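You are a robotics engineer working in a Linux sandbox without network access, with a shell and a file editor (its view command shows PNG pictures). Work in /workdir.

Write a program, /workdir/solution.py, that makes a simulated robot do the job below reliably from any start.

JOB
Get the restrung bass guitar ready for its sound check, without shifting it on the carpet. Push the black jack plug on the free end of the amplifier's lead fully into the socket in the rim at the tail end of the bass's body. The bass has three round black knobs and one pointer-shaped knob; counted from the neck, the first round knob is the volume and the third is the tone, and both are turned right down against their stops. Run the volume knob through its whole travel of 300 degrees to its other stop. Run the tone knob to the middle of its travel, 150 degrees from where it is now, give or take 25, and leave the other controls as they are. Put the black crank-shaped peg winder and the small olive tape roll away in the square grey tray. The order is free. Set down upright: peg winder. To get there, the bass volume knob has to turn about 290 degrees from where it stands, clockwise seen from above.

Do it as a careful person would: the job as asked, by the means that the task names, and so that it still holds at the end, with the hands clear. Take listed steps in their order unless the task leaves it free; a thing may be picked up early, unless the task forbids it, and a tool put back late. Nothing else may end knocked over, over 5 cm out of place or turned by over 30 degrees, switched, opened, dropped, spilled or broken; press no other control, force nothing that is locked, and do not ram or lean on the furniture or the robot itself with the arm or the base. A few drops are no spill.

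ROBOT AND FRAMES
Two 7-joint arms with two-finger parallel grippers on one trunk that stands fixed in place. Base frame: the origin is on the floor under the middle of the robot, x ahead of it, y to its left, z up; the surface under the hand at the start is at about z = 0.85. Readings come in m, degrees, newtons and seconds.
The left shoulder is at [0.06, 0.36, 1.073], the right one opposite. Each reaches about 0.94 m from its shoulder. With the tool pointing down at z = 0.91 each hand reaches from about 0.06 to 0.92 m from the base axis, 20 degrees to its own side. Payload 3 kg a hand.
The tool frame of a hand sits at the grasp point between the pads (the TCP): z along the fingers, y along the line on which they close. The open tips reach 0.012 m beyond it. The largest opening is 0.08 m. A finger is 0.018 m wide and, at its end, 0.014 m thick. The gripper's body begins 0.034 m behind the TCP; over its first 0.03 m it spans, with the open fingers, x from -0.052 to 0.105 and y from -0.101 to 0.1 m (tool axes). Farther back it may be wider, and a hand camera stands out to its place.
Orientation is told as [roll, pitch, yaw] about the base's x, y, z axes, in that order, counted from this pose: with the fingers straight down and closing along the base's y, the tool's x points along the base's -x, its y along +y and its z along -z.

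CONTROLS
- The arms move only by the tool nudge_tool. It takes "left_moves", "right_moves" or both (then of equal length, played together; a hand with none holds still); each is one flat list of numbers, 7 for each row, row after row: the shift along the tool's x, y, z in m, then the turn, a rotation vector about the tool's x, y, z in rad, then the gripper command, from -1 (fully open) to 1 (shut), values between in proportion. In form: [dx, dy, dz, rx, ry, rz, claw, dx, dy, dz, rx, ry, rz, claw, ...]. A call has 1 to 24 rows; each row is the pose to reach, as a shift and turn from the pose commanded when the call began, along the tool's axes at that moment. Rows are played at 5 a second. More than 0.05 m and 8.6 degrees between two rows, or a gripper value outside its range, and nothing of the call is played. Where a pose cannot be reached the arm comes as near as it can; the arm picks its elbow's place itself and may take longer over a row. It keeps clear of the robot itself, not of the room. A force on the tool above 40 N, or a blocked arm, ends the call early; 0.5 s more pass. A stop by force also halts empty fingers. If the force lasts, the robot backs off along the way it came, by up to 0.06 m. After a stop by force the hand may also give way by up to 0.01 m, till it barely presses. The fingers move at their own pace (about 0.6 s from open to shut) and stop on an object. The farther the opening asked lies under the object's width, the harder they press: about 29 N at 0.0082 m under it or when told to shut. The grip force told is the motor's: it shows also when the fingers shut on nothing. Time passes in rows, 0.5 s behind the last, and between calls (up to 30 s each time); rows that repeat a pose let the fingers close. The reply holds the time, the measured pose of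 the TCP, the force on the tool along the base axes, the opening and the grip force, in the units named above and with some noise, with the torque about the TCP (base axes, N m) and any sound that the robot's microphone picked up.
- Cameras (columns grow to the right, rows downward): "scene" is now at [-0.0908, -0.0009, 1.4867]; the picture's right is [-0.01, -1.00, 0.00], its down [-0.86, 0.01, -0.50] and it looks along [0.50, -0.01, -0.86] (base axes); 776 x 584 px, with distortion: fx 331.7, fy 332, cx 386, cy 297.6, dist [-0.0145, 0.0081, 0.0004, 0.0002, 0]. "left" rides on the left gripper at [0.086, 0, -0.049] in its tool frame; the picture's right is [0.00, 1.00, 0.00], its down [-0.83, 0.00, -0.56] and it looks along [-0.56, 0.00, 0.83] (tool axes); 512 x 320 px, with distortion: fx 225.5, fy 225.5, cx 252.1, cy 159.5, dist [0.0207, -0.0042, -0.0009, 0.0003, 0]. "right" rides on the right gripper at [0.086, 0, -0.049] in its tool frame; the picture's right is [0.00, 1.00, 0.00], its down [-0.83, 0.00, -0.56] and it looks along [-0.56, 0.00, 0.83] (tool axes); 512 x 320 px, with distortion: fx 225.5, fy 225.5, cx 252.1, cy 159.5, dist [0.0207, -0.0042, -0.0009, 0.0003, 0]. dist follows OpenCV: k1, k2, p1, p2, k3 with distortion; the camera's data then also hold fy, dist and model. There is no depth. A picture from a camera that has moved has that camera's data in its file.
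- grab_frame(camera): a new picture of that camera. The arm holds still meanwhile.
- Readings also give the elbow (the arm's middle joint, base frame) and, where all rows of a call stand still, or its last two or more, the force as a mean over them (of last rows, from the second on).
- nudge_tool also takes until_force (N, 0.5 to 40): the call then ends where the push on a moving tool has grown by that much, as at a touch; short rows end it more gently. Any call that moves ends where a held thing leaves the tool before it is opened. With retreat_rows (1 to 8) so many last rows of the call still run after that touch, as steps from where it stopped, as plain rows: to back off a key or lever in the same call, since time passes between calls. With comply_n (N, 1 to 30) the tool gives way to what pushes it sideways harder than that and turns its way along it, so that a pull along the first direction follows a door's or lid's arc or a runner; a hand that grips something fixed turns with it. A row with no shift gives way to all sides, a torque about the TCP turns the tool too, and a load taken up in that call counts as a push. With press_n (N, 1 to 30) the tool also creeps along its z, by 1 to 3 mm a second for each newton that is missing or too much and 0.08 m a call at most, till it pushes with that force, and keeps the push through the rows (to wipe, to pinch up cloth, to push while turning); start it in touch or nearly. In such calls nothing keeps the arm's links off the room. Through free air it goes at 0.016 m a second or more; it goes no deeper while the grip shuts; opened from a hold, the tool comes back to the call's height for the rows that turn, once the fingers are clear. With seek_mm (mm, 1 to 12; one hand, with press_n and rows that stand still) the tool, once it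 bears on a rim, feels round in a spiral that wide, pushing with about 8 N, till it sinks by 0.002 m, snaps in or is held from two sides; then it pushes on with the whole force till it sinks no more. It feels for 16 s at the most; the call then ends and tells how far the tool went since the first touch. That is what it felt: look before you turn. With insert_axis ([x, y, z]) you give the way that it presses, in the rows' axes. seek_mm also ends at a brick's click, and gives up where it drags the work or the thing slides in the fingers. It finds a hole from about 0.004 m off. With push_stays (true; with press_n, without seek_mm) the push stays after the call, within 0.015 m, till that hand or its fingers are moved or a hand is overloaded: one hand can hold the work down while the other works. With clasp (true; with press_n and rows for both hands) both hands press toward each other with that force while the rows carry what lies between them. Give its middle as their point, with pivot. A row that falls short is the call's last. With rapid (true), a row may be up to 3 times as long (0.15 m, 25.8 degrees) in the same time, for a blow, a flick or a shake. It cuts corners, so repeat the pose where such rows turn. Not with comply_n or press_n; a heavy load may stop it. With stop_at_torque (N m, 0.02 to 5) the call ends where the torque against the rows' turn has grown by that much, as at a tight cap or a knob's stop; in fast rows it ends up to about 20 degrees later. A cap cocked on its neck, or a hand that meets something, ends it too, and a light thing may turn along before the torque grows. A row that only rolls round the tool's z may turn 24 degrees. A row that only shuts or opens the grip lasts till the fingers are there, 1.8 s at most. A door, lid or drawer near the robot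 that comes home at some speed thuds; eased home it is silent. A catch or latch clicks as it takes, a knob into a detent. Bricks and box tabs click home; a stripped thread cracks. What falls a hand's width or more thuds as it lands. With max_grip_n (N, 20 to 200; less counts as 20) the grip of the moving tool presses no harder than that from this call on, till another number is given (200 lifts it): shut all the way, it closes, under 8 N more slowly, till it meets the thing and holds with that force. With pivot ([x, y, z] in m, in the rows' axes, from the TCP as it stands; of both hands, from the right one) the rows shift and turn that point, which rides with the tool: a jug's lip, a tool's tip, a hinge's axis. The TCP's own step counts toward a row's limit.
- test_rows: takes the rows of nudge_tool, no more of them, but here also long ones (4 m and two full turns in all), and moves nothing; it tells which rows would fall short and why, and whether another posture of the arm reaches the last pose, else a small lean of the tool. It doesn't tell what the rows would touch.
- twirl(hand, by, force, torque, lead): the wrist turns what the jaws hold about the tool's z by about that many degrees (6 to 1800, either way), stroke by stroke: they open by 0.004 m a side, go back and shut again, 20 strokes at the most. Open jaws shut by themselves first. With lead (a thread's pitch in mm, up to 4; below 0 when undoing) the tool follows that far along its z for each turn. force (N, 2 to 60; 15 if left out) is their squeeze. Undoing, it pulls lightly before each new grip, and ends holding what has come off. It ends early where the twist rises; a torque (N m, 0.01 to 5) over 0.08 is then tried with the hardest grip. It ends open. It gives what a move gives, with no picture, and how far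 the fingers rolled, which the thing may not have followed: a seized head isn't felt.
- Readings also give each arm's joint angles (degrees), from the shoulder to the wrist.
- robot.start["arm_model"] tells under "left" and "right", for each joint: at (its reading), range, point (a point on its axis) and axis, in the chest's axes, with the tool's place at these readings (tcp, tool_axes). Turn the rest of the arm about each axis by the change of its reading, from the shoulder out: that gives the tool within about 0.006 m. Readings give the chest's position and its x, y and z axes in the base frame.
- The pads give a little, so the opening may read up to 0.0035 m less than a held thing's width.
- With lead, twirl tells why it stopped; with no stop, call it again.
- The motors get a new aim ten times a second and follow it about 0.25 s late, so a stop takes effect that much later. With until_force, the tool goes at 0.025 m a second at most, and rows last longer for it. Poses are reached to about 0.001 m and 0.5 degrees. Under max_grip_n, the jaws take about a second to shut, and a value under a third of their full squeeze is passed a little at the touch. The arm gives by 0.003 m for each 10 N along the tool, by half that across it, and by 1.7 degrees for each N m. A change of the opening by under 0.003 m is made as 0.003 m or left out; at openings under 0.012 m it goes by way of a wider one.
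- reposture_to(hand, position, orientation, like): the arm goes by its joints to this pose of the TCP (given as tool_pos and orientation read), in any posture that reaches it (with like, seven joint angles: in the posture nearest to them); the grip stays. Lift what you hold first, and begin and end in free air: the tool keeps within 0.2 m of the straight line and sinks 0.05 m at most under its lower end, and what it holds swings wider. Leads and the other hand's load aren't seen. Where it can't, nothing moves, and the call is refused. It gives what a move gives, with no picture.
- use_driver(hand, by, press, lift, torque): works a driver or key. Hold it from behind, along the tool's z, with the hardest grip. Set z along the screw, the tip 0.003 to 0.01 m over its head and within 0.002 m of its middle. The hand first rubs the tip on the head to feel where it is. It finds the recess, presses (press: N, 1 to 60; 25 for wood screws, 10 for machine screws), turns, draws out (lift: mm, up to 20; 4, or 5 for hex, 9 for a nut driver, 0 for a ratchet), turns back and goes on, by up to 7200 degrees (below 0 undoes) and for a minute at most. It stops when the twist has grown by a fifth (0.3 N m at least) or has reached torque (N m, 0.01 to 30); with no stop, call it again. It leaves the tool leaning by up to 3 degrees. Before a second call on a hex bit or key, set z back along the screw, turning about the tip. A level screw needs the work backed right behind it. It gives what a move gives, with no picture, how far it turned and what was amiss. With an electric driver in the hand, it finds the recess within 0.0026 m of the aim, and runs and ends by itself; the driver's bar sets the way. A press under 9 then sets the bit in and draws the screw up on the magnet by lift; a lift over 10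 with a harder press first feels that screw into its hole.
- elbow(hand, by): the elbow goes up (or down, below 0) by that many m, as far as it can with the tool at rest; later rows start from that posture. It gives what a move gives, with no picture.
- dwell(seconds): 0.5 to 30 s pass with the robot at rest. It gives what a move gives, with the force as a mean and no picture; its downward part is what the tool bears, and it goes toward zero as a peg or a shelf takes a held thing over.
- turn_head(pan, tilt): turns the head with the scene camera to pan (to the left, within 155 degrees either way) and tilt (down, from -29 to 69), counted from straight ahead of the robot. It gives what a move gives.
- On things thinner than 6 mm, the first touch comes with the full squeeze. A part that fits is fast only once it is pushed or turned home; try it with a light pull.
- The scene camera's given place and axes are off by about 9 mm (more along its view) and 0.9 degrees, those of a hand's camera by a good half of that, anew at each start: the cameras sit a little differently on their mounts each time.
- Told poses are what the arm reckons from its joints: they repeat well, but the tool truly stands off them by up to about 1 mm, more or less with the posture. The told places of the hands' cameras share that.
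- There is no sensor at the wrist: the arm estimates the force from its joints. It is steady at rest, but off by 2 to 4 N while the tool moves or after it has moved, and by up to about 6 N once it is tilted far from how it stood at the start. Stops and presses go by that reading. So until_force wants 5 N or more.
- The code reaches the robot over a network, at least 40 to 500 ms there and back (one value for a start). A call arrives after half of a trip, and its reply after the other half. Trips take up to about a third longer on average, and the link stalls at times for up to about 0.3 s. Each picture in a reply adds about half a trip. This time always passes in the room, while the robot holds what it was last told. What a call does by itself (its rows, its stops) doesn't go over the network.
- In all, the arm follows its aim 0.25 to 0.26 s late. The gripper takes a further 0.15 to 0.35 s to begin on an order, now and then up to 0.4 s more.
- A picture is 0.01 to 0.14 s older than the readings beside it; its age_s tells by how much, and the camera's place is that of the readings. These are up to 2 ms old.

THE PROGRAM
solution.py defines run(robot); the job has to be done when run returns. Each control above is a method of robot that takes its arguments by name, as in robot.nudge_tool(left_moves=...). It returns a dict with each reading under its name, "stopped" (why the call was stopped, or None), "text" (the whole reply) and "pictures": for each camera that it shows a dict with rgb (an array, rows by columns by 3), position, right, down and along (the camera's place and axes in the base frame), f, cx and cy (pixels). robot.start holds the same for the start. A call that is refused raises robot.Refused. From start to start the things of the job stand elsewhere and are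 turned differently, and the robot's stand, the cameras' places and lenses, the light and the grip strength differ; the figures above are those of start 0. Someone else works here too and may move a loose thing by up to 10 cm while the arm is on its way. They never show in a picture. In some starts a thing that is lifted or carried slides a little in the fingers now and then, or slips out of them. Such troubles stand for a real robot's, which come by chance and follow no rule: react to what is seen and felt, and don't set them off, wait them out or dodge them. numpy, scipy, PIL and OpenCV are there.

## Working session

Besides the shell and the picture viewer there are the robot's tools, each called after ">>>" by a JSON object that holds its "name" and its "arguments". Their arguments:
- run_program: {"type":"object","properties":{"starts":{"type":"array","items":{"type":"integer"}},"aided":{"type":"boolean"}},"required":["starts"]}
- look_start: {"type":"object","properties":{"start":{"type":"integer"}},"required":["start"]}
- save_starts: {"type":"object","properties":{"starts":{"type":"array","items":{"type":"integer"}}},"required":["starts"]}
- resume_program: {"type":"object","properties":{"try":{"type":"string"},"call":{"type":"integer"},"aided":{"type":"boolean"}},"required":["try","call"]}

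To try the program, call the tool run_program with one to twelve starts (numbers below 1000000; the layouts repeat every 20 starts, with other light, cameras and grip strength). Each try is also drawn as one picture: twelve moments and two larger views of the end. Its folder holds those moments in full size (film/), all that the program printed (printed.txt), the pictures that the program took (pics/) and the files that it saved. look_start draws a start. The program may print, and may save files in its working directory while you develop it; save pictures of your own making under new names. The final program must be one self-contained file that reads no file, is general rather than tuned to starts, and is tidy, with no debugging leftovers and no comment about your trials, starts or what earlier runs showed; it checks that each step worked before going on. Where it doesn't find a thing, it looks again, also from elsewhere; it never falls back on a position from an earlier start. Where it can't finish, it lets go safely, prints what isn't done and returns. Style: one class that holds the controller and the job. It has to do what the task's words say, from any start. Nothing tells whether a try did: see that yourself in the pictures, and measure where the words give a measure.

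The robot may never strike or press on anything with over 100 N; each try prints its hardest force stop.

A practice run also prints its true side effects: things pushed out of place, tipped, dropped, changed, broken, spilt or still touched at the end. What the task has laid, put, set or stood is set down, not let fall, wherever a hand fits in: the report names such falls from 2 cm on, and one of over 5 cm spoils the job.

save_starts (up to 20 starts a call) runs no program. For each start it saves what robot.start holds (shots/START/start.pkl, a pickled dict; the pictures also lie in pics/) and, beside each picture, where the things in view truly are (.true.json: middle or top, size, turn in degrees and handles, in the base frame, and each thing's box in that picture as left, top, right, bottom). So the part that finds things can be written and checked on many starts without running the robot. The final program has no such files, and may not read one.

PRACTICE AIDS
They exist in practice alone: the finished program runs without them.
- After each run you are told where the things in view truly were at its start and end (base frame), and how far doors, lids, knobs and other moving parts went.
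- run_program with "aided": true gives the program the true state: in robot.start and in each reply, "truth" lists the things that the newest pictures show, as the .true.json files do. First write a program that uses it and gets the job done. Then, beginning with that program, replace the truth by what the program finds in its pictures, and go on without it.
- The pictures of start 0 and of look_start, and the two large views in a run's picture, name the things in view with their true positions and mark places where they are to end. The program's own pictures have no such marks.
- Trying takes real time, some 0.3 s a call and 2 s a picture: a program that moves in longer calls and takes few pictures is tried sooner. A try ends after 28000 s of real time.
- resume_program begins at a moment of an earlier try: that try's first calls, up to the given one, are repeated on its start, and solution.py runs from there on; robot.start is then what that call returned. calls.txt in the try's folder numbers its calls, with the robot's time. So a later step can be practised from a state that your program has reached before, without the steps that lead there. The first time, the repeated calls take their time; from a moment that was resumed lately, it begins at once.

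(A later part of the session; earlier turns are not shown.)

>>> {"name": "run_program", "arguments": {"starts": [51,52,53], "aided": true}}

```text
start 51: the program ran to its end; ended at 24 s after 13 calls; force stops 0; side effects: none; picture: runs/019_start51/film.png
truly, at the start (base frame, m): black jack plug middle [0.583, -0.4, 0.856], turned -90.0 degrees; bass guitar middle [0.567, 0.244, 0.911], turned 38.0 degrees; bass volume knob middle [0.675, -0.102, 0.904], turned to 0.0 degrees (shut 0.0, open 300.0); bass tone knob middle [0.684, -0.187, 0.898], turned to 0.0 degrees (shut 0.0, open 300.0); peg winder middle [0.374, -0.674, 0.887], turned -13.0 degrees; grey tray top [0.416, -0.532, 0.854], turned 92.0 degrees; olive masking tape roll middle [0.445, -0.743, 0.859], turned 46.0 degrees; pickup selector switch middle [0.508, 0.132, 0.927], turned to 0.0 degrees (shut -22.0, open 22.0); bass boost knob middle [0.684, -0.145, 0.901], turned to 20.0 degrees (shut 0.0, open 300.0); filter pointer knob middle [0.668, -0.226, 0.894], turned to 135.0 degrees (shut 0.0, open 150.0); grey tray middle [0.416, -0.532, 0.862], turned 92.0 degrees; yoghurt cup middle [0.791, 0.099, 0.877], turned -15.0 degrees; green guitar pick middle [0.93, 0.034, 1.006], turned -70.0 degrees
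truly, at the end (base frame, m): black jack plug middle [0.583, -0.4, 0.856], turned -90.0 degrees; bass guitar middle [0.567, 0.244, 0.911], turned 38.0 degrees; bass volume knob middle [0.675, -0.102, 0.904], turned to 0.0 degrees (shut 0.0, open 300.0); bass tone knob middle [0.684, -0.187, 0.898], turned to 0.0 degrees (shut 0.0, open 300.0); peg winder middle [0.374, -0.674, 0.887], turned -13.0 degrees; grey tray top [0.416, -0.532, 0.854], turned 92.0 degrees; olive masking tape roll middle [0.445, -0.743, 0.859], turned 46.0 degrees; instrument lead middle [0.654, -0.419, 0.886]; pot nut spanner middle [0.58, -0.575, 0.851], turned -88.0 degrees; orange guitar pick middle [0.628, -0.565, 0.851], turned -122.0 degrees; grey tray middle [0.416, -0.532, 0.862], turned 92.0 degrees; white guitar pick middle [0.628, -0.605, 0.851], turned -86.0 degrees; filter pointer knob middle [0.668, -0.226, 0.894], turned to 135.0 degrees (shut 0.0, open 150.0); pickup selector switch middle [0.508, 0.132, 0.927], turned to 0.0 degrees (shut -22.0, open 22.0); yoghurt cup middle [0.47, 0.35, 0.877], turned -90.0 degrees; bass boost knob middle [0.684, -0.145, 0.901], turned to 20.0 degrees (shut 0.0, open 300.0)
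truly, parts that move: bass volume knob turns from 0 (shut) to 300 (open) degrees: 0 at the start, 0 to 0 on the way, 0 at the end; bass tone knob turns from 0 (shut) to 300 (open) degrees: 0 at the start, 0 to 0 on the way, 0 at the end; pickup selector switch turns from -22 (shut) to 22 (open) degrees: 0 at the start, 0 to 0 on the way, 0 at the end; bass boost knob turns from 0 (shut) to 300 (open) degrees: 20 at the start, 20 to 20 on the way, 20 at the end; filter pointer knob turns from 0 (shut) to 150 (open) degrees: 135 at the start, 135 to 135 on the way, 135 at the end; amplifier volume knob turns from 0 (shut) to 300 (open) degrees: 0 at the start, 0 to 0 on the way, 0 at the end; amplifier power switch turns from -22 (shut) to 22 (open) degrees: -22 at the start, -22 to -22 on the way, -22 at the end
Not done: putting the winder and the tape away: all the input arrays must have same number of dimensions, but the array at index 0 has 2 dimension(s) and the array at index 1 has 3 dimension(s)

start 52: the program ran to its end; ended at 43 s after 26 calls; force stops 0; side effects: none; picture: runs/019_start52/film.png
truly, at the start (base frame, m): black jack plug middle [0.583, -0.3, 0.856], turned -90.0 degrees; bass guitar middle [0.567, 0.344, 0.911], turned 38.0 degrees; bass volume knob middle [0.675, -0.002, 0.904], turned to 0.0 degrees (shut 0.0, open 300.0); bass tone knob middle [0.684, -0.087, 0.898], turned to 0.0 degrees (shut 0.0, open 300.0); peg winder middle [0.443, -0.644, 0.887], turned 81.0 degrees; grey tray top [0.356, -0.457, 0.854], turned 69.0 degrees; olive masking tape roll middle [0.341, -0.716, 0.859], turned 162.0 degrees; grey tray middle [0.356, -0.457, 0.862], turned 69.0 degrees; bass boost knob middle [0.684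, -0.045, 0.901], turned to 20.0 degrees (shut 0.0, open 300.0); filter pointer knob middle [0.668, -0.126, 0.894], turned to 135.0 degrees (shut 0.0, open 150.0)
truly, at the end (base frame, m): black jack plug middle [0.583, -0.3, 0.856], turned -90.0 degrees; bass guitar middle [0.567, 0.344, 0.911], turned 38.0 degrees; bass volume knob middle [0.675, -0.002, 0.904], turned to 0.0 degrees (shut 0.0, open 300.0); bass tone knob middle [0.684, -0.087, 0.898], turned to 0.0 degrees (shut 0.0, open 300.0); peg winder middle [0.443, -0.644, 0.887], turned 81.0 degrees; grey tray top [0.356, -0.457, 0.854], turned 69.0 degrees; olive masking tape roll middle [0.357, -0.599, 0.859], turned 142.0 degrees; grey tray middle [0.356, -0.457, 0.862], turned 69.0 degrees; pot nut spanner middle [0.58, -0.475, 0.851], turned -88.0 degrees; white guitar pick middle [0.628, -0.505, 0.851], turned -86.0 degrees; pickup selector switch middle [0.509, 0.232, 0.927], turned to 0.0 degrees (shut -22.0, open 22.0); orange guitar pick middle [0.628, -0.465, 0.851], turned -122.0 degrees; soldering jig middle [0.64, -0.78, 0.864], turned -75.0 degrees; instrument lead middle [0.654, -0.319, 0.886]; yoghurt cup middle [0.47, 0.45, 0.877], turned -90.0 degrees
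truly, parts that move: bass volume knob turns from 0 (shut) to 300 (open) degrees: 0 at the start, 0 to 0 on the way, 0 at the end; bass tone knob turns from 0 (shut) to 300 (open) degrees: 0 at the start, 0 to 0 on the way, 0 at the end; bass boost knob turns from 0 (shut) to 300 (open) degrees: 20 at the start, 20 to 20 on the way, 20 at the end; filter pointer knob turns from 0 (shut) to 150 (open) degrees: 135 at the start, 135 to 135 on the way, 135 at the end; pickup selector switch turns from -22 (shut) to 22 (open) degrees: 0 at the start, 0 to 0 on the way, 0 at the end; amplifier volume knob turns from 0 (shut) to 300 (open) degrees: 0 at the start, 0 to 0 on the way, 0 at the end
Not done: putting the winder and the tape away: all the input arrays must have same number of dimensions, but the array at index 0 has 2 dimension(s) and the array at index 4 has 3 dimension(s)

start 53: the program ran to its end; ended at 25 s after 13 calls; force stops 0; side effects: none; picture: runs/019_start53/film.png
truly, at the start (base frame, m): black jack plug middle [0.583, -0.35, 0.856], turned -90.0 degrees; bass guitar middle [0.567, 0.294, 0.911], turned 38.0 degrees; bass volume knob middle [0.675, -0.052, 0.904], turned to 0.0 degrees (shut 0.0, open 300.0); bass tone knob middle [0.684, -0.137, 0.898], turned to 0.0 degrees (shut 0.0, open 300.0); peg winder middle [0.621, -0.468, 0.887], turned -179.0 degrees; grey tray top [0.373, -0.644, 0.854], turned -136.0 degrees; olive masking tape roll middle [0.527, -0.789, 0.859], turned -124.0 degrees; pickup selector switch middle [0.508, 0.182, 0.927], turned to 0.0 degrees (shut -22.0, open 22.0); grey tray middle [0.373, -0.644, 0.862], turned -136.0 degrees; bass boost knob middle [0.684, -0.095, 0.901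], turned to 20.0 degrees (shut 0.0, open 300.0); filter pointer knob middle [0.668, -0.176, 0.894], turned to 135.0 degrees (shut 0.0, open 150.0)
truly, at the end (base frame, m): black jack plug middle [0.583, -0.35, 0.856], turned -90.0 degrees; bass guitar middle [0.567, 0.294, 0.911], turned 38.0 degrees; bass volume knob middle [0.675, -0.052, 0.904], turned to 0.0 degrees (shut 0.0, open 300.0); bass tone knob middle [0.684, -0.137, 0.898], turned to 0.0 degrees (shut 0.0, open 300.0); peg winder middle [0.621, -0.468, 0.887], turned -179.0 degrees; grey tray top [0.373, -0.644, 0.854], turned -136.0 degrees; olive masking tape roll middle [0.527, -0.789, 0.859], turned -124.0 degrees; silver jack plug middle [0.808, -0.526, 1.053], turned -90.0 degrees; instrument lead middle [0.654, -0.369, 0.886]; pot nut spanner middle [0.58, -0.525, 0.851], turned -88.0 degrees; amplifier volume knob middle [0.82, -0.572, 1.053], turned to 0.0 degrees (shut 0.0, open 300.0); orange guitar pick middle [0.628, -0.515, 0.851], turned -122.0 degrees; white guitar pick middle [0.628, -0.555, 0.851], turned -86.0 degrees; pickup selector switch middle [0.508, 0.182, 0.927], turned to 0.0 degrees (shut -22.0, open 22.0); grey tray middle [0.373, -0.644, 0.862], turned -136.0 degrees; filter pointer knob middle [0.668, -0.176, 0.894], turned to 135.0 degrees (shut 0.0, open 150.0)
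truly, parts that move: bass volume knob turns from 0 (shut) to 300 (open) degrees: 0 at the start, 0 to 0 on the way, 0 at the end; bass tone knob turns from 0 (shut) to 300 (open) degrees: 0 at the start, 0 to 0 on the way, 0 at the end; pickup selector switch turns from -22 (shut) to 22 (open) degrees: 0 at the start, 0 to 0 on the way, 0 at the end; bass boost knob turns from 0 (shut) to 300 (open) degrees: 20 at the start, 20 to 20 on the way, 20 at the end; filter pointer knob turns from 0 (shut) to 150 (open) degrees: 135 at the start, 135 to 135 on the way, 135 at the end; amplifier volume knob turns from 0 (shut) to 300 (open) degrees: 0 at the start, 0 to 0 on the way, 0 at the end
Not done: putting the winder and the tape away: all the input arrays must have same number of dimensions, but the array at index 0 has 2 dimension(s) and the array at index 1 has 3 dimension(s)
```

```bash
cd /workdir/dev; ls; wc -l src/*; cat src/a_head.py
```

```text
amp.py
base.py
build.sh
cal0.py
cal1.py
col.py
crops.py
drop.txt
drop2.txt
ds.py
e1.py
ed.py
fix0.npy
fixes.pkl
geo.py
lg.sh
meas.py
mont.py
off.py
side.py
slide.py
src
src_016
t1.py
t10.py
t11.py
t12.py
t13.py
t14.py
t15.py
t16.py
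t17.py
t18.py
t19.py
t2.py
t3.py
t4.py
t5.py
t6.py
t7.py
t7b.py
t8.py
t9.py
zoom.py
  148 src/a_head.py
  135 src/b_move.py
  275 src/c_see.py
  558 src/d_job.py
   46 src/z_debug.py
 1162 total
"""Get the bass ready for its sound check: tidy up, set two knobs and plug the lead in.

Things are found by fitting their shapes to pictures from the right hand's camera, whose mount is
calibrated on the grain of the bench. Lengths are in metres, angles in degrees, forces in newtons.
"""
from contextlib import suppress
from itertools import product
from types import SimpleNamespace

import cv2
import numpy as np
from scipy.optimize import least_squares
from scipy.spatial import ConvexHull
from scipy.spatial.transform import Rotation

UP = np.array([0.0, 0.0, 1.0])
FINGERS_DOWN = np.diag([-1.0, 1.0, -1.0])
BENCH = 0.85


def turned(vector):
    """The rotation matrix for a rotation vector in degrees."""
    return Rotation.from_rotvec(np.asarray(vector, float), degrees=True).as_matrix()


def facing(yaw, pitch=0.0, roll=0.0):
    """The tool's axes for an orientation as the robot tells it."""
    return Rotation.from_euler("xyz", [roll, pitch, yaw], degrees=True).as_matrix() @ FINGERS_DOWN


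def attitude_of(pose):
    """The axes of a thing at a pose (x, y, z, yaw, pitch, roll); the last two may be left out."""
    return Rotation.from_euler("ZYX"[:len(pose) - 3], pose[3:], degrees=True).as_matrix()


def placed(points, pose):
    return points @ attitude_of(pose).T + pose[:3]


def heading(vector):
    return np.degrees(np.arctan2(vector[1], vector[0]))


def wrapped(angle, period=360):
    return (angle + period / 2) % period - period / 2


def ramp(value, zero, one):
    return np.clip((value - zero) / (one - zero), 0, 1)


def block(*spans):
    """The corners of a box, given its spans along x, y and z."""
    return np.array(list(product(*spans)), float)


def rod(profile, at=(0, 0, 0), along_x=False):
    """Points on a round part, given as (distance along its axis, radius) pairs."""
    angles = np.radians(np.arange(0, 360, 15))
    points = np.array([(r * np.cos(a), r * np.sin(a), t) for t, r in profile for a in angles])
    return (points[:, [2, 0, 1]] if along_x else points) + at


def shape(looks, cell, symmetry=360, tint=None, leans=False):
    """A thing as convex parts, listed under the look that they have in a picture."""
    return SimpleNamespace(looks=looks, cell=cell, symmetry=symmetry, tint=tint, leans=leans,
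                           parts=next(iter(looks.values())))


# The things, each in a frame of its own that lies on the bench.
TAPE_WIDTH, TAPE_HEIGHT = 0.027, 0.018
TAPE = shape({"roll": [rod([(0, TAPE_WIDTH / 2), (TAPE_HEIGHT, TAPE_WIDTH / 2)])]}, 0.003, 0, "olive")

# The winder's z runs up its handle, and its head lies towards -x.
HANDLE_WIDTH, HANDLE_GRIP, HEAD_WIDTH = 0.0135, 0.06, 0.026
HEAD = block((-0.036, -0.009), (-0.0065, 0.0065), (0, 0.02))
CRANK = block((-0.03, 0.006), (-0.0042, 0.0042), (0.02, 0.0245))
HANDLE = rod([(0.0245, 0.0048), (0.065, 0.0065), (0.074, 0.0045)])
WINDER = shape({"glossy": [HEAD, CRANK, HANDLE], "black": [HANDLE]}, 0.003)
# Fallen, it rests one of four ways round; its frame then lies under the grip, with x along the handle to the crank.
FALLEN_WINDERS = [shape({"glossy": [part @ (turned([roll, 0, 0]) @ turned([0, -90, 0])).T + (HANDLE_GRIP, 0, height)
                                    for part in WINDER.parts]}, 0.003, leans=True)
                  for roll, height in ((90, 0.0065), (-90, 0.0065), (180, 0.0065), (0, 0.036))]

TRAY_HALF, TRAY_HEIGHT, TRAY_FLOOR, TRAY_WALL = np.array([0.0555, 0.0505]), 0.025, 0.004, 0.006
TRAY = shape({"grey": [np.vstack([rod([(0.014, 0.007), (TRAY_HEIGHT, 0.008)], (*(TRAY_HALF - 0.007) * side, 0))
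                                  for side in product((-1, 1), repeat=2)])]}, 0.006, 180)

# The plug's x runs from the barrel's front along the pin.
PIN_LENGTH, BARREL_RADIUS = 0.0305, 0.0062
PIN = rod([(0, 0.003), (PIN_LENGTH, 0.003)], (0, 0, BARREL_RADIUS), along_x=True)
BARREL = rod([(-0.034, 0.0035), (-0.022, BARREL_RADIUS), (0, BARREL_RADIUS)], (0, 0, BARREL_RADIUS), along_x=True)
PLUG = shape({"foreign": [PIN, BARREL], "metal": [PIN]}, 0.002, tint="dim")

# The bass's frame lies under the tone knob, with y along the knobs towards the neck.
CAPS = {"volume": np.array([-0.009, 0.085, 0.0612]), "boost": np.array([0.0003, 0.043, 0.0575]),
        "tone": np.array([0.0, 0.0, 0.0545])}
KNOB_WIDTH = 0.0256
KNOBS = shape({"fitting": [rod([(-0.014, 0.013), (-0.001, 0.011)], cap) for cap in CAPS.values()]
               + [rod([(-0.012, 0.011), (0, 0.006)], (-0.017, -0.0385, 0.05))]}, 0.003)

CAP = shape({"cap": [rod([(-0.0002, 0.008), (0, 0.008)])]}, 0.001, 0)
SOCKET = shape({"ring": [rod([(0, 0.0078), (0.0002, 0.0078)], along_x=True)]}, 0.002)
SOCKET_PLACE, SOCKET_YAW, SOCKET_RISE = np.array([0.035, -0.055, 0.018]), 127.4, 3.3
BARE_TOP = np.array([-0.18, 0.075, 0.0475])

# The amplifier's frame lies under the middle of its front, with x into the cabinet.
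AMPLIFIER = shape({"grille": [block((-0.005, 0.005), (-0.112, 0.112), (0.008, 0.168))]}, 0.008, 180)
HANGING_LEAD = np.array([(0, 0.09, 0.203), (-0.043, 0.09, 0.203), (-0.071, 0.091, 0.186), (-0.086, 0.094, 0.152),
                         (-0.103, 0.109, 0.09), (-0.121, 0.126, 0.03), (-0.141, 0.146, 0.003)])

# The hand in its tool frame, as boxes on the side of +y; the fingers are given from their pads.
PALM = np.array([[(-0.026, -1, -0.1), (0.026, 0.102, -0.034)], [(-0.054, -1, -0.1), (0.106, 0.02, -0.044)],
                 [(-0.055, -1, -0.3), (0.055, 0.055, -0.1)]])
FINGER = np.array([[(-0.009, 0, -0.012), (0.009, 0.015, 0.012)], [(-0.011, 0, -0.034), (0.011, 0.026, -0.012)]])
SHOULDER = {"left": np.array([0.06, 0.36, 1.073]), "right": np.array([0.06, -0.36, 1.073])}
OPEN = 0.08

SHAPES = {"amplifier": [AMPLIFIER], "bass": [KNOBS], "plug": [PLUG], "tray": [TRAY], "tape": [TAPE],
          "winder": [WINDER, *FALLEN_WINDERS]}
WIDTHS = {"tape": (TAPE_WIDTH, TAPE_HEIGHT), "winder": (HANDLE_WIDTH, HEAD_WIDTH),
          "plug": (2 * BARREL_RADIUS,), "knob": (KNOB_WIDTH,)}

VOLUME_TURN, TONE_TURN = 300, 150
CRUISE = BENCH + 0.11
CARRY = 0.038
GOOD_FIT = 0.5
SURVEY = [((0.40, -0.66, 1.16), (0, 10)), ((0.52, -0.66, 1.12), (0, -22)), ((0.55, -0.50, 1.16), (-70, 10)),
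          ((0.52, -0.20, 1.15), (0, 10)), ((0.55, -0.45, 1.15), (90, 15))]
REGIONS = {"amplifier": ((0.8, -0.65), 0.3), "bass": ((0.65, -0.2), 0.3), "plug": ((0.6, -0.4), 0.35),
           "tray": ((0.55, -0.6), 0.4), "tape": ((0.55, -0.6), 0.4), "winder": ((0.55, -0.6), 0.4)}
FARTHER_SURVEY = [((0.45, -0.85, 1.12), (-30, 0)), ((0.50, -0.60, 1.10), (140, 10)), ((0.55, -0.40, 1.10), (20, -10)),
                  ((0.55, -0.02, 1.15), (40, 0))]


class SoundCheck:
    """The controller and the job."""

    def __init__(self, robot):
        self.robot = robot
        self.state = dict(robot.start)
        self.opening = {"left": OPEN, "right": OPEN}
        self.mount = np.zeros(6)
        self.wood = None
        self.calibrated, self.matches = [], []
        self.things = {}
        self.held = None
```

```bash
cd /workdir/dev; cat src/b_move.py; cat build.sh
```

```text
    # Moving

    def pose(self, hand="right"):
        roll, pitch, yaw = self.state[f"{hand}_orientation"]
        return np.array(self.state[f"{hand}_tool_pos"], float), facing(yaw, pitch, roll)

    def nudge(self, steps, hand="right", **options):
        """Play rows of shifts and turns (in radians) along the tool's axes; true if nothing stopped them."""
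        claw = 1 - 2 * self.opening[hand] / OPEN
        rows = [float(value) for step in steps for value in (*step, claw)]
        self.state.update(self.robot.nudge_tool(**{f"{hand}_moves": rows}, **options))
        return not self.state["stopped"] and "out of reach" not in self.state["text"]

    def grip(self, opening, hand="right", **options):
        self.opening[hand] = opening
        self.nudge(np.zeros((1, 6)), hand, **options)

    def gripping(self, name):
        return any(-0.005 < self.state["right_finger_gap"] - width < 0.003 for width in WIDTHS[name])

    @staticmethod
    def relative(poses, origin):
        place, axes = origin
        return [[*(p - place) @ axes, *Rotation.from_matrix(axes.T @ a).as_rotvec()] for p, a in poses]

    @staticmethod
    def lean_and_yaw(place, axes, hand="right"):
        """Split the tool's axes into a lean and a yaw, counted the way round that the wrist can go."""
        normal = np.cross(UP, -axes[:, 2])
        lean = normal * np.degrees(np.arctan2(np.linalg.norm(normal), -axes[2, 2])) / (np.linalg.norm(normal) + 1e-12)
        middle = heading(place - SHOULDER[hand]) + 45
        return lean, middle + wrapped(heading((turned(-lean) @ axes @ FINGERS_DOWN)[:, 0]) - middle)

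    def route(self, stops, step, hand="right"):
        """Evenly spaced poses along straight lines from stop to stop."""
        poses = []
        for (p0, a0), (p1, a1) in zip(stops, stops[1:]):
            (lean0, yaw0), (lean1, yaw1) = self.lean_and_yaw(p0, a0, hand), self.lean_and_yaw(p1, a1, hand)
            turn = np.linalg.norm(lean1 - lean0) + abs(yaw1 - yaw0)
            count = max(1, int(np.ceil(max(np.linalg.norm(p1 - p0) / step, turn / 7.5))))
            poses += [(p0 + t * (p1 - p0), turned(lean0 + t * (lean1 - lean0)) @ facing(yaw0 + t * (yaw1 - yaw0)))
                      for t in np.arange(1, count + 1) / count]
        return poses

    def go(self, *stops, hand="right", step=0.04, **options):
        """Move through the stops in straight lines; true if the tool got to the last one."""
        origin = self.pose(hand)
        poses = self.route([origin, *stops], step, hand)
        for first in range(0, len(poses), 22):
            batch = poses[first:first + 22]
            if not self.nudge(self.relative(batch, origin), hand, **options):
                break
            origin = batch[-1]
        return np.linalg.norm(self.pose(hand)[0] - stops[-1][0]) < 0.004

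    def rise(self, height, hand="right", **options):
        place, axes = self.pose(hand)
        return place[2] > height - 0.002 or self.go((np.array([*place[:2], height]), axes), hand=hand, **options)

    def in_reach(self, *stops):
        origin = self.pose()
        poses = self.route([origin, *stops], 0.04)
        rows = [float(value) for row in self.relative(poses[::-(len(poses) // 20 + 1)][::-1], origin)
                for value in (*row, -1)]
        return "fall short" not in self.robot.test_rows(right_moves=rows)["text"]

    # Keeping clear

    @staticmethod
    def lattice(low, high, step):
        """Points on the faces of a box."""
        points = block(*(np.linspace(a, b, int((b - a) / step) + 2) for a, b in zip(low, high)))
        return points[(np.isclose(points, low) | np.isclose(points, high)).any(1)]

    def obstacles(self, without=()):
        """Points on the things that the hand has to keep off."""
        clouds = [np.array([[9.0, 9.0, 9.0]])]
        for name, thing in self.things.items():
            if name == self.held or name in without or name == "plug":
                continue
            if name == "amplifier":
                points = np.vstack([self.lattice((0, -0.115, 0), (0.04, 0.115, 0.28), 0.025),
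                                    self.lattice((-0.02, -0.09, 0.19), (0, 0.09, 0.215), 0.025),
                                    *map(np.linspace, HANGING_LEAD, HANGING_LEAD[1:], [6] * 6)])
            elif name == "bass":
                points = self.lattice((-0.27, -0.07, 0.04), (0.05, -0.04, 0.055), 0.02)
            elif name == "tray":
                points = self.lattice((*TRAY_WALL / 2 - TRAY_HALF, 0), (*TRAY_HALF - TRAY_WALL / 2, TRAY_HEIGHT), 0.01)
                points = points[(points[:, 2] > 0.01) & (abs(points[:, :2]) > TRAY_HALF - TRAY_WALL).any(1)]
            else:
                parts = [part[::len(part) // 24 + 1] for part in thing.model.parts]
                points = np.vstack(parts + [(part + part[::-1]) / 2 for part in parts])
            clouds.append(points @ thing.axes.T + thing.place)
        return np.vstack(clouds)

    def hazard(self, poses, opening, obstacles, margin=0.02):
        """A cost for each pose of the right hand, from how near it is to things and to the arm's limits."""
        places, axes = (np.array(column) for column in zip(*poses))
        room = np.full(len(places), 1.0)
        near = obstacles[np.linalg.norm(obstacles[:, :2] - places[:, :2].mean(0), axis=1)
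                         < np.ptp(places[:, :2], axis=0).max() + 0.3]
        local = ((near - places[:, None]) @ axes).astype(np.float32)
        local[..., 1] = abs(local[..., 1])
        for low, high in [*PALM, *FINGER + [0, opening / 2, 0]]:
            outside = np.maximum(low - local, local - high)
            distance = np.linalg.norm(np.maximum(outside, 0), axis=2) + np.minimum(outside.max(2), 0)
            room = np.minimum(room, distance.min(1, initial=1))
        corners = np.vstack([block((low[0], high[0]), (-high[1], high[1]), (high[2],)) for low, high in PALM])
        height = (places[:, 2:] + axes[:, 2] @ corners.T).min(1) - BENCH

        wrist = places - 0.21 * axes[:, :, 2] - SHOULDER["right"]
        along = (wrist * axes[:, :, 2]).sum(1)
        stretch = np.hypot(along, np.sqrt((wrist ** 2).sum(1) - along ** 2) - 0.088)
        out = places - SHOULDER["right"]
        twist = abs(wrapped(np.degrees(np.arctan2(-axes[:, 0, 1], axes[:, 1, 1]) - np.arctan2(out[:, 1], out[:, 0])) - 45))
        return (10 * np.maximum(1 - room / margin, 0) ** 2 + 2 * ramp(height, 0.03, 0.008) + (twist / 140) ** 4
                + 3 * ramp(stretch, 0.68, 0.71) + 2 * ramp(stretch, 0.24, 0.205)
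                + 100 * ((height < 0.006) | (stretch > 0.71) | (stretch < 0.2) | (twist > 150)))

    def travel(self, place, axes):
        """Take the right hand to a pose by the least hazardous of a few ways; a load keeps its height."""
        if not self.held:
            self.rise(CRUISE)
        start, obstacles = self.pose(), self.obstacles()
        level = np.array([*place[:2], max(place[2], 0 if self.held else CRUISE)])
        ways = [[(level, axes)]]
        shifts = [(-0.06, 0, 0), (-0.12, 0, 0), (0, 0.07, 0), (0, -0.07, 0), (0.06, 0, 0)]
        for shift in shifts + ([] if self.held else [(0, 0, 0.05), (-0.1, 0, 0.05)]):
            leave, arrive = (start[0] + shift, start[1]), (level + shift, axes)
            ways += [[leave, (level, axes)], [arrive, (level, axes)], [leave, arrive, (level, axes)]]
        opening = self.state["right_finger_gap"]
        way = min(ways, key=lambda stops: 0.4 * len(stops)
                  + self.hazard(self.route([start, *stops], 0.025), opening, obstacles).max())
        return self.go(*way, *([(place, axes)] if level[2] > place[2] else []), step=0.025 if self.held else 0.04)

#!/bin/bash
# build.sh [final | extra python appended to the dev build]
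cd /workdir/dev/src
if [ "$1" = final ]; then cat a_head.py b_move.py c_see.py d_job.py > ../../solution.py; else cat a_head.py b_move.py c_see.py d_job.py z_debug.py > ../../solution.py; echo "$1" >> ../../solution.py; fi
python3 -m py_compile ../../solution.py
```

```bash
cd /workdir/dev; cat src/c_see.py
```

```text
    # Pictures

    def add_view(self, picture, gap):
        """Keep a picture of the hand camera, with a mask of what the fingers leave free."""
        left, _, right = np.linalg.svd(np.transpose([picture["right"], picture["down"], picture["along"]]))
        view = SimpleNamespace(
            rgb=np.asarray(picture["rgb"], np.uint8), place=np.array(picture["position"], float), axes=left @ right,
            lens=np.array([[picture["f"], 0, picture["cx"]], [0, picture.get("fy", picture["f"]), picture["cy"]],
                           [0, 0, 1]], float),
            dist=np.array(picture.get("dist", [0] * 5), float), maps={}, grain=None)
        view.free = np.zeros(view.rgb.shape[:2], np.uint8)
        view.free[2:-2, 2:-2] = 1
        tool = view.axes @ np.array([[0, 1, 0], [-0.829, 0, -0.559], [-0.559, 0, 0.829]])
        for side in (-1, 1):
            finger = np.vstack([block((-0.011, 0.011), (gap / 2 - 0.005, gap / 2 + 0.018), (0.014,)),
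                                block((-0.022, 0.014), (gap / 2 - 0.005, gap / 2 + 0.027), (-0.04,))])
            self.hide(view, view.place + (finger * [1, side, 1] - [0.086, 0, -0.049]) @ tool.T)
        return view

    def hide(self, view, points):
        cv2.fillConvexPoly(view.free, cv2.convexHull(self.project(view, points).astype(np.int32)), 0)

    def camera(self, view):
        """The camera's place and axes, corrected for how it sits on its mount."""
        return view.place + view.axes @ self.mount[:3], view.axes @ turned(self.mount[3:])

    def project(self, view, points):
        place, axes = self.camera(view)
        local = (points - place) @ axes
        x, y = (np.clip(local[..., k] / np.maximum(local[..., 2], 1e-3), -3, 3) for k in (0, 1))
        k1, k2, p1, p2, k3 = view.dist
        r2 = np.minimum(x * x + y * y, 3)
        radial = 1 + r2 * (k1 + r2 * (k2 + r2 * k3))
        bent = np.stack([x * radial + 2 * p1 * x * y + p2 * (r2 + 2 * x * x),
                         y * radial + 2 * p2 * x * y + p1 * (r2 + 2 * y * y)], -1)
        return (bent * view.lens.diagonal()[:2] + view.lens[:2, 2]).astype(np.float32)

    def on_bench(self, view, rays):
        """Where rays, given in the camera's axes, meet the bench."""
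        place, axes = self.camera(view)
        rays = rays @ axes.T
        return place + rays * ((BENCH - place[2]) / rays[:, 2:])

    def sample(self, view, image, points, outside=0):
        """The image's values at a two-dimensional array of points."""
        return cv2.remap(image, self.project(view, points), None, cv2.INTER_LINEAR, borderValue=outside)

    def grain(self, view):
        """Marks on the bench in a view: their places, descriptors and rays."""
        if view.grain is None:
            step = max(0.0005, (view.place[2] - BENCH) * 0.0031)
            corner = self.on_bench(view, np.array([[0, -0.1, 1.0]]))[0] - [260 * step, 260 * step, 0]
            grid = corner + np.moveaxis(np.mgrid[:520, :520, :1], 0, -1)[:, :, 0] * step
            grey = cv2.GaussianBlur(view.rgb.mean(2).astype(np.float32), (0, 0), 0.7)
            grey = np.log(self.sample(view, grey, grid) + 10)
            grey = np.clip((grey - cv2.GaussianBlur(grey, (0, 0), 12)) * 400 + 128, 0, 255).astype(np.uint8)
            free = cv2.erode(self.sample(view, view.free, grid), np.ones((15, 15), np.uint8))
            marks, codes = cv2.SIFT_create(1500, contrastThreshold=0.01).detectAndCompute(grey, free)
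            places = corner + np.array([(m.pt[1] - 0.25, m.pt[0] - 0.25, 0) for m in marks]).reshape(-1, 3) * step
            place, axes = self.camera(view)
            view.grain = places, codes, (places - place) @ axes
        return view.grain

    def calibrate(self, views):
        """Correct the camera's mount, so that the views agree about the marks on the bench."""
        for view in views:
            places, codes, rays = self.grain(view)
            for other in self.calibrated:
                other_places, other_codes, other_rays = other.grain
                if min(len(places), len(other_places)) < 10:
                    continue
                pairs = np.array([(a.queryIdx, a.trainIdx) for a, b in cv2.BFMatcher().knnMatch(codes, other_codes, 2)
                                  if a.distance < 0.85 * b.distance], int).reshape(-1, 2)
                pairs = pairs[np.linalg.norm(places[pairs[:, 0]] - other_places[pairs[:, 1]], axis=1) < 0.025]
                if len(pairs) > 6:
                    pairs = pairs[::len(pairs) // 80 + 1]
                    self.matches.append((view, rays[pairs[:, 0]], other, other_rays[pairs[:, 1]]))
            self.calibrated.append(view)
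        spread = np.repeat([0.005, 0.5], 3)

        def misfit(scaled):
            self.mount = scaled * spread
            return np.concatenate([0.3 * scaled] + [1000 * (self.on_bench(a, p) - self.on_bench(b, q))[:, :2].ravel()
                                                    for a, p, b, q in self.matches])
        for scale in (3, 1, 0.5):
            misfit(least_squares(misfit, self.mount / spread, loss="cauchy", f_scale=scale, xtol=1e-4).x)

    def learn_wood(self, views):
        """Take the bench's colour as the measure for all other colours."""
        pixels = np.concatenate([view.rgb[view.free > 0][::7] for view in views]).astype(np.float32)
        self.wood = np.median(pixels[pixels[:, 0] >= np.median(pixels[:, 0])], axis=0)

    def evidence(self, view, look):
        """How far each pixel has a look, from 0 to 1."""
        if not view.maps:
            image = cv2.GaussianBlur(view.rgb.astype(np.float32), (0, 0), 0.6) / self.wood + 0.03
            view.maps = self.looks(image, int(0.02 * view.lens[0, 0] / max(view.place[2] - BENCH, 0.08)) * 2 + 1)
        return view.maps[look]

    @staticmethod
    def looks(image, span):
        """A map for each look, from colours given as parts of the bench's; span is half a tray's width in pixels."""
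        def blur(values, size):
            return cv2.GaussianBlur(values, (0, 0), size)

        def morph(values, operation, size):
            return cv2.morphologyEx(values, operation, np.ones((size, size)))
        red, green, blue = np.moveaxis(np.log(blur(image, 0.7)), 2, 0)
        light, hue, cool, leafy = (red + green + blue) / 3, blue - red, 2 * (blue - green), green - (red + blue) / 2
        shade = image[..., 2] / morph(image[..., 2], cv2.MORPH_CLOSE, 61)
        shine = image[..., 0] / morph(image[..., 0], cv2.MORPH_OPEN, 21)
        hollow = image[..., 0] / morph(image[..., 0], cv2.MORPH_CLOSE, 41)

        carpet = ramp(cool, 0.9, 1.15)
        grey = ramp(cool, 0.25, 0.5) * (1 - carpet)
        black = ramp(shade * (1 + 0.5 * ramp(cool, 0.35, 0.55)), 0.65, 0.35) * (1 - carpet)
        olive = ramp(leafy, 0.05, 0.11) * ramp(leafy, 0.45, 0.35) * ramp(green - red, -0.08, -0.01)
        dim = ramp(light, -0.7, -1.1) * (1 - carpet)
        metal = np.maximum(ramp(shine, 1.7, 2.6) * ramp(blur(carpet, 8), 0.3, 0.5), grey * ramp(light, -1.1, -0.7))

        # Glossy black plastic is dark or glints on the wood; in the tray only its hue tells it from the shade.
        glint = morph(grey, cv2.MORPH_TOPHAT, 25) * morph(black, cv2.MORPH_DILATE, 7)
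        on_wood = np.maximum(ramp(shade, 0.7, 0.4) * (1 - carpet), glint)
        plain = morph(ramp(grey, 0.8, 0.95), cv2.MORPH_OPEN, 15)
        solid = morph(plain, cv2.MORPH_CLOSE, span)
        in_tray = solid * morph(morph(solid, cv2.MORPH_OPEN, span), cv2.MORPH_DILATE, span)
        tray_hue = blur(morph(blur(hue, 3), cv2.MORPH_DILATE, 15) * plain, 20) / (blur(plain, 20) + 1e-6)
        off_hue = ramp(tray_hue - blur(hue, 0.7), 0.035, 0.075) * ramp(shade, 1, 0.85) * (1 - olive)
        return {"black": black, "glossy": in_tray * off_hue + (1 - in_tray) * on_wood, "olive": olive,
                "roll": np.maximum(olive, black), "metal": metal, "grey": grey * ramp(light, -1.9, -1.5),
                "grille": ramp(light, -0.55, -0.85) * ramp(cool, 0.3, 0.1), "dim": dim,
                "foreign": np.maximum.reduce([dim, grey, metal]), "fitting": np.maximum(black, grey),
                "cap": ramp(shade, 0.3, 0.7) * ramp(cool, 0.1, 0.3),
                "ring": np.maximum(ramp(cool, 0.2, 0.8), ramp(hollow, 0.6, 0.3))}

    # Finding things

    def probes(self, parts, cell):
        """Points well inside a shape, and points just around it."""
        corners = np.vstack(parts)
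        pad = 4 * cell * (np.ptp(corners, axis=0) > 2 * cell)
        spans = zip(corners.min(0) - [*pad[:2], -cell / 2], corners.max(0) + pad)
        points = block(*(np.arange(low, high, step) for (low, high), step in zip(spans, (cell / 2, cell / 2, 2 * cell))))
        points = points[np.random.default_rng(0).permutation(len(points))[:20000]]
        hulls = [ConvexHull(part).equations for part in parts]
        depth = np.min([(points @ hull[:, :3].T + hull[:, 3]).max(1) for hull in hulls], axis=0)
        return points[depth < -0.3 * cell][:50], points[(depth > 1.5 * cell) & (depth < 3 * cell)][:70]

    def candidates(self, model, views, middle, reach):
        """Rough poses within reach of a place at which the views show the shape best."""
        cell = model.cell
        margin = int(np.linalg.norm(np.vstack(model.parts)[:, :2], axis=1).max() / cell) + 8
        size = 2 * int(reach / cell) + 1
        corner = np.array([*middle[:2], 0]) - np.array([1, 1, 0]) * (size // 2 + margin) * cell
        grid = corner + np.moveaxis(np.mgrid[:size + 2 * margin, :size + 2 * margin, :1], 0, -1)[:, :, 0] * cell
        yaws = np.arange(0, model.symmetry or 1, min(15, 300 / margin))
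        score = np.zeros((len(yaws), size, size), np.float32)
        for look, parts in model.looks.items():
            maps = [np.where(view.free, self.evidence(view, look), np.nan).astype(np.float32) for view in views]
            layers = {}
            for points, sign in zip(self.probes(parts, cell), (1, -1)):
                for point in points:
                    if point[2] not in layers:
                        level = grid + (middle[2] + point[2]) * UP
                        seen = [self.sample(view, image, level, np.nan) for view, image in zip(views, maps)]
                        count = np.isfinite(seen).sum(0)
                        blend = (np.fmin.reduce(seen) + np.nansum(seen, 0) / np.maximum(count, 1)) / 2
                        layers[point[2]] = np.where(count, blend, 0.3).astype(np.float32)
                    offsets = (point[0] + 1j * point[1]) * np.exp(1j * np.radians(yaws)) / cell
                    for plane, offset in zip(score, offsets):
                        i, j = margin + round(offset.real), margin + round(offset.imag)
                        plane += sign / len(points) * layers[point[2]][i:i + size, j:j + size]
        poses = []
        for _ in range(4):
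            k, i, j = np.unravel_index(score.argmax(), score.shape)
            poses.append(np.array([*grid[i + margin, j + margin, :2], middle[2], yaws[k]]))
            alike = abs(wrapped(yaws - yaws[k], model.symmetry or 360)) < 50
            score[alike, max(i - 8, 0):i + 9, max(j - 8, 0):j + 9] = -9
        return poses

    def outline(self, view, parts, pose, patch):
        """The mask of a posed shape in an enlarged patch of a view."""
        mask = np.zeros(patch.weight.shape, np.uint8)
        pixels = (self.project(view, placed(np.vstack(parts), pose)) - patch.corner + 0.5) * patch.zoom - 0.5
        for part in np.split((pixels * 16).astype(np.int32), np.cumsum([len(part) for part in parts[:-1]], dtype=int)):
            cv2.fillConvexPoly(mask, cv2.convexHull(part), 1, shift=4)
        return mask

    def patch(self, view, look, parts, pose):
        """The part of a view around a posed shape, enlarged and weighted towards the look's edges."""
        pixels = self.project(view, placed(np.vstack(parts), pose))
        low = np.maximum(pixels.min(0) - 18, 0).astype(int)
        high = np.minimum(pixels.max(0) + 18, view.free.shape[::-1]).astype(int)
        if (high - low).min() < 20:
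            return None
        zoom = int(np.clip(330 // (high - low).max(), 1, 6))

        def cut(image):
            return cv2.resize(image[low[1]:high[1], low[0]:high[0]].astype(np.float32), None, fx=zoom, fy=zoom)
        value, free = cut(self.evidence(view, look)), cut(view.free)
        local = cv2.GaussianBlur(value * free, (0, 0), 3 * zoom) / (cv2.GaussianBlur(free, (0, 0), 3 * zoom) + 1e-3)
        return SimpleNamespace(corner=low, zoom=zoom, cut=cut, value=value, free=free > 0.5,
                               weight=(value - 0.6 * local - 0.2) * free / zoom ** 2)

    def fit(self, model, views, pose, free=(0, 1, 3), rounds=2):
        """Change the free parts of a shape's pose until its outline lies on the pictures, and rate the result."""
        pose = start = np.pad(np.array(pose, float), (0, 6 - len(pose)))
        patches = [(view, parts, self.patch(view, look, parts, pose))
                   for look, parts in model.looks.items() for view in views]
        patches = [entry for entry in patches if entry[2] is not None]
        corners = np.vstack(model.parts)
        centre = corners.mean(0)

        def cover(trial):
            return sum(float(np.vdot(self.outline(view, parts, trial, patch), patch.weight))
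                       for view, parts, patch in patches)

        def stepped(axis, step):
            if axis < 3:
                return pose + np.eye(6)[axis] * step
            trial = pose + np.eye(6)[axis] * np.degrees(step / max(abs(corners - centre)[:, :2].max(), 0.015))
            trial[:3] += placed(centre, pose) - placed(centre, trial)
            return trial
        best, step = cover(pose), model.cell
        moves = list(product([axis for axis in free if axis < 3 or model.symmetry], (-1, 1)))
        for _ in range(60):
            score, trial = max(((cover(t), t) for t in (stepped(axis, sign * step) for axis, sign in moves)),
                               key=lambda entry: entry[0])
            if score > best:
                best, pose = score, trial
            elif step > 0.0002:
                step /= 2
            else:
                break
        if rounds > 1 and abs(placed(corners, pose) - placed(corners, start)).max() > 0.003:
            return self.fit(model, views, pose, free, rounds - 1)
        return self.posed(model, pose, self.rate(model, patches, pose), best)

    @staticmethod
    def posed(model, pose, quality=0.0, cover=0.0):
        """A thing of some shape at a pose, with how well pictures have shown it there."""
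        return SimpleNamespace(model=model, pose=np.array(pose), place=np.array(pose[:3]), yaw=wrapped(pose[3]),
                               axes=attitude_of(pose), quality=quality, cover=cover)

    def rate(self, model, patches, pose):
        """How much more the inside of the outline has the thing's look than its surroundings."""
        contrasts, tints = [], []
        for view, parts, patch in patches:
            mask = self.outline(view, parts, pose, patch)
            distance = cv2.distanceTransform(1 - mask, cv2.DIST_L2, 3) / patch.zoom
            inside, around = (mask > 0) & patch.free, (distance > 1.5) & (distance < 6) & patch.free
            pixels = self.project(view, placed(np.vstack(parts), pose))
            shown = ((pixels > 0) & (pixels < view.free.shape[::-1])).all(1).mean() * inside.sum() / (mask.sum() + 1)
            if shown > 0.3 and around.any():
                contrasts.append(patch.value[inside].mean() - patch.value[around].mean())
                if parts is model.parts:
                    tints.append(patch.cut(self.evidence(view, model.tint))[inside].mean() if model.tint else 1)
        return float(np.mean(contrasts) * ramp(np.mean(tints), 0.08, 0.25)) if tints else 0.0

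    def find(self, models, views, middle, reach, last=None):
        """The best fit of any of the shapes within reach of a place, or where the thing was last.

        A shape that may lean on something is free to tilt, given more than one view.
        """
        def worth(thing):
            return self.convincing(thing, reach), max(thing.cover, 0) * np.clip(thing.quality, 0, 0.75) ** 2
        fits = [self.fit(model, views, pose) for model in models
                for pose in self.candidates(model, views, np.asarray(middle, float), reach)]
        if last:
            fits.append(self.fit(last.model, views, last.pose))
        fits.sort(key=worth, reverse=True)
        if len(views) > 1 and (fits[0].model.leans or not self.convincing(fits[0], reach)):
            fits += [self.fit(thing.model, views, thing.pose, range(6), 3) for thing in fits[:4] if thing.model.leans]
        return max(fits, key=worth)
```

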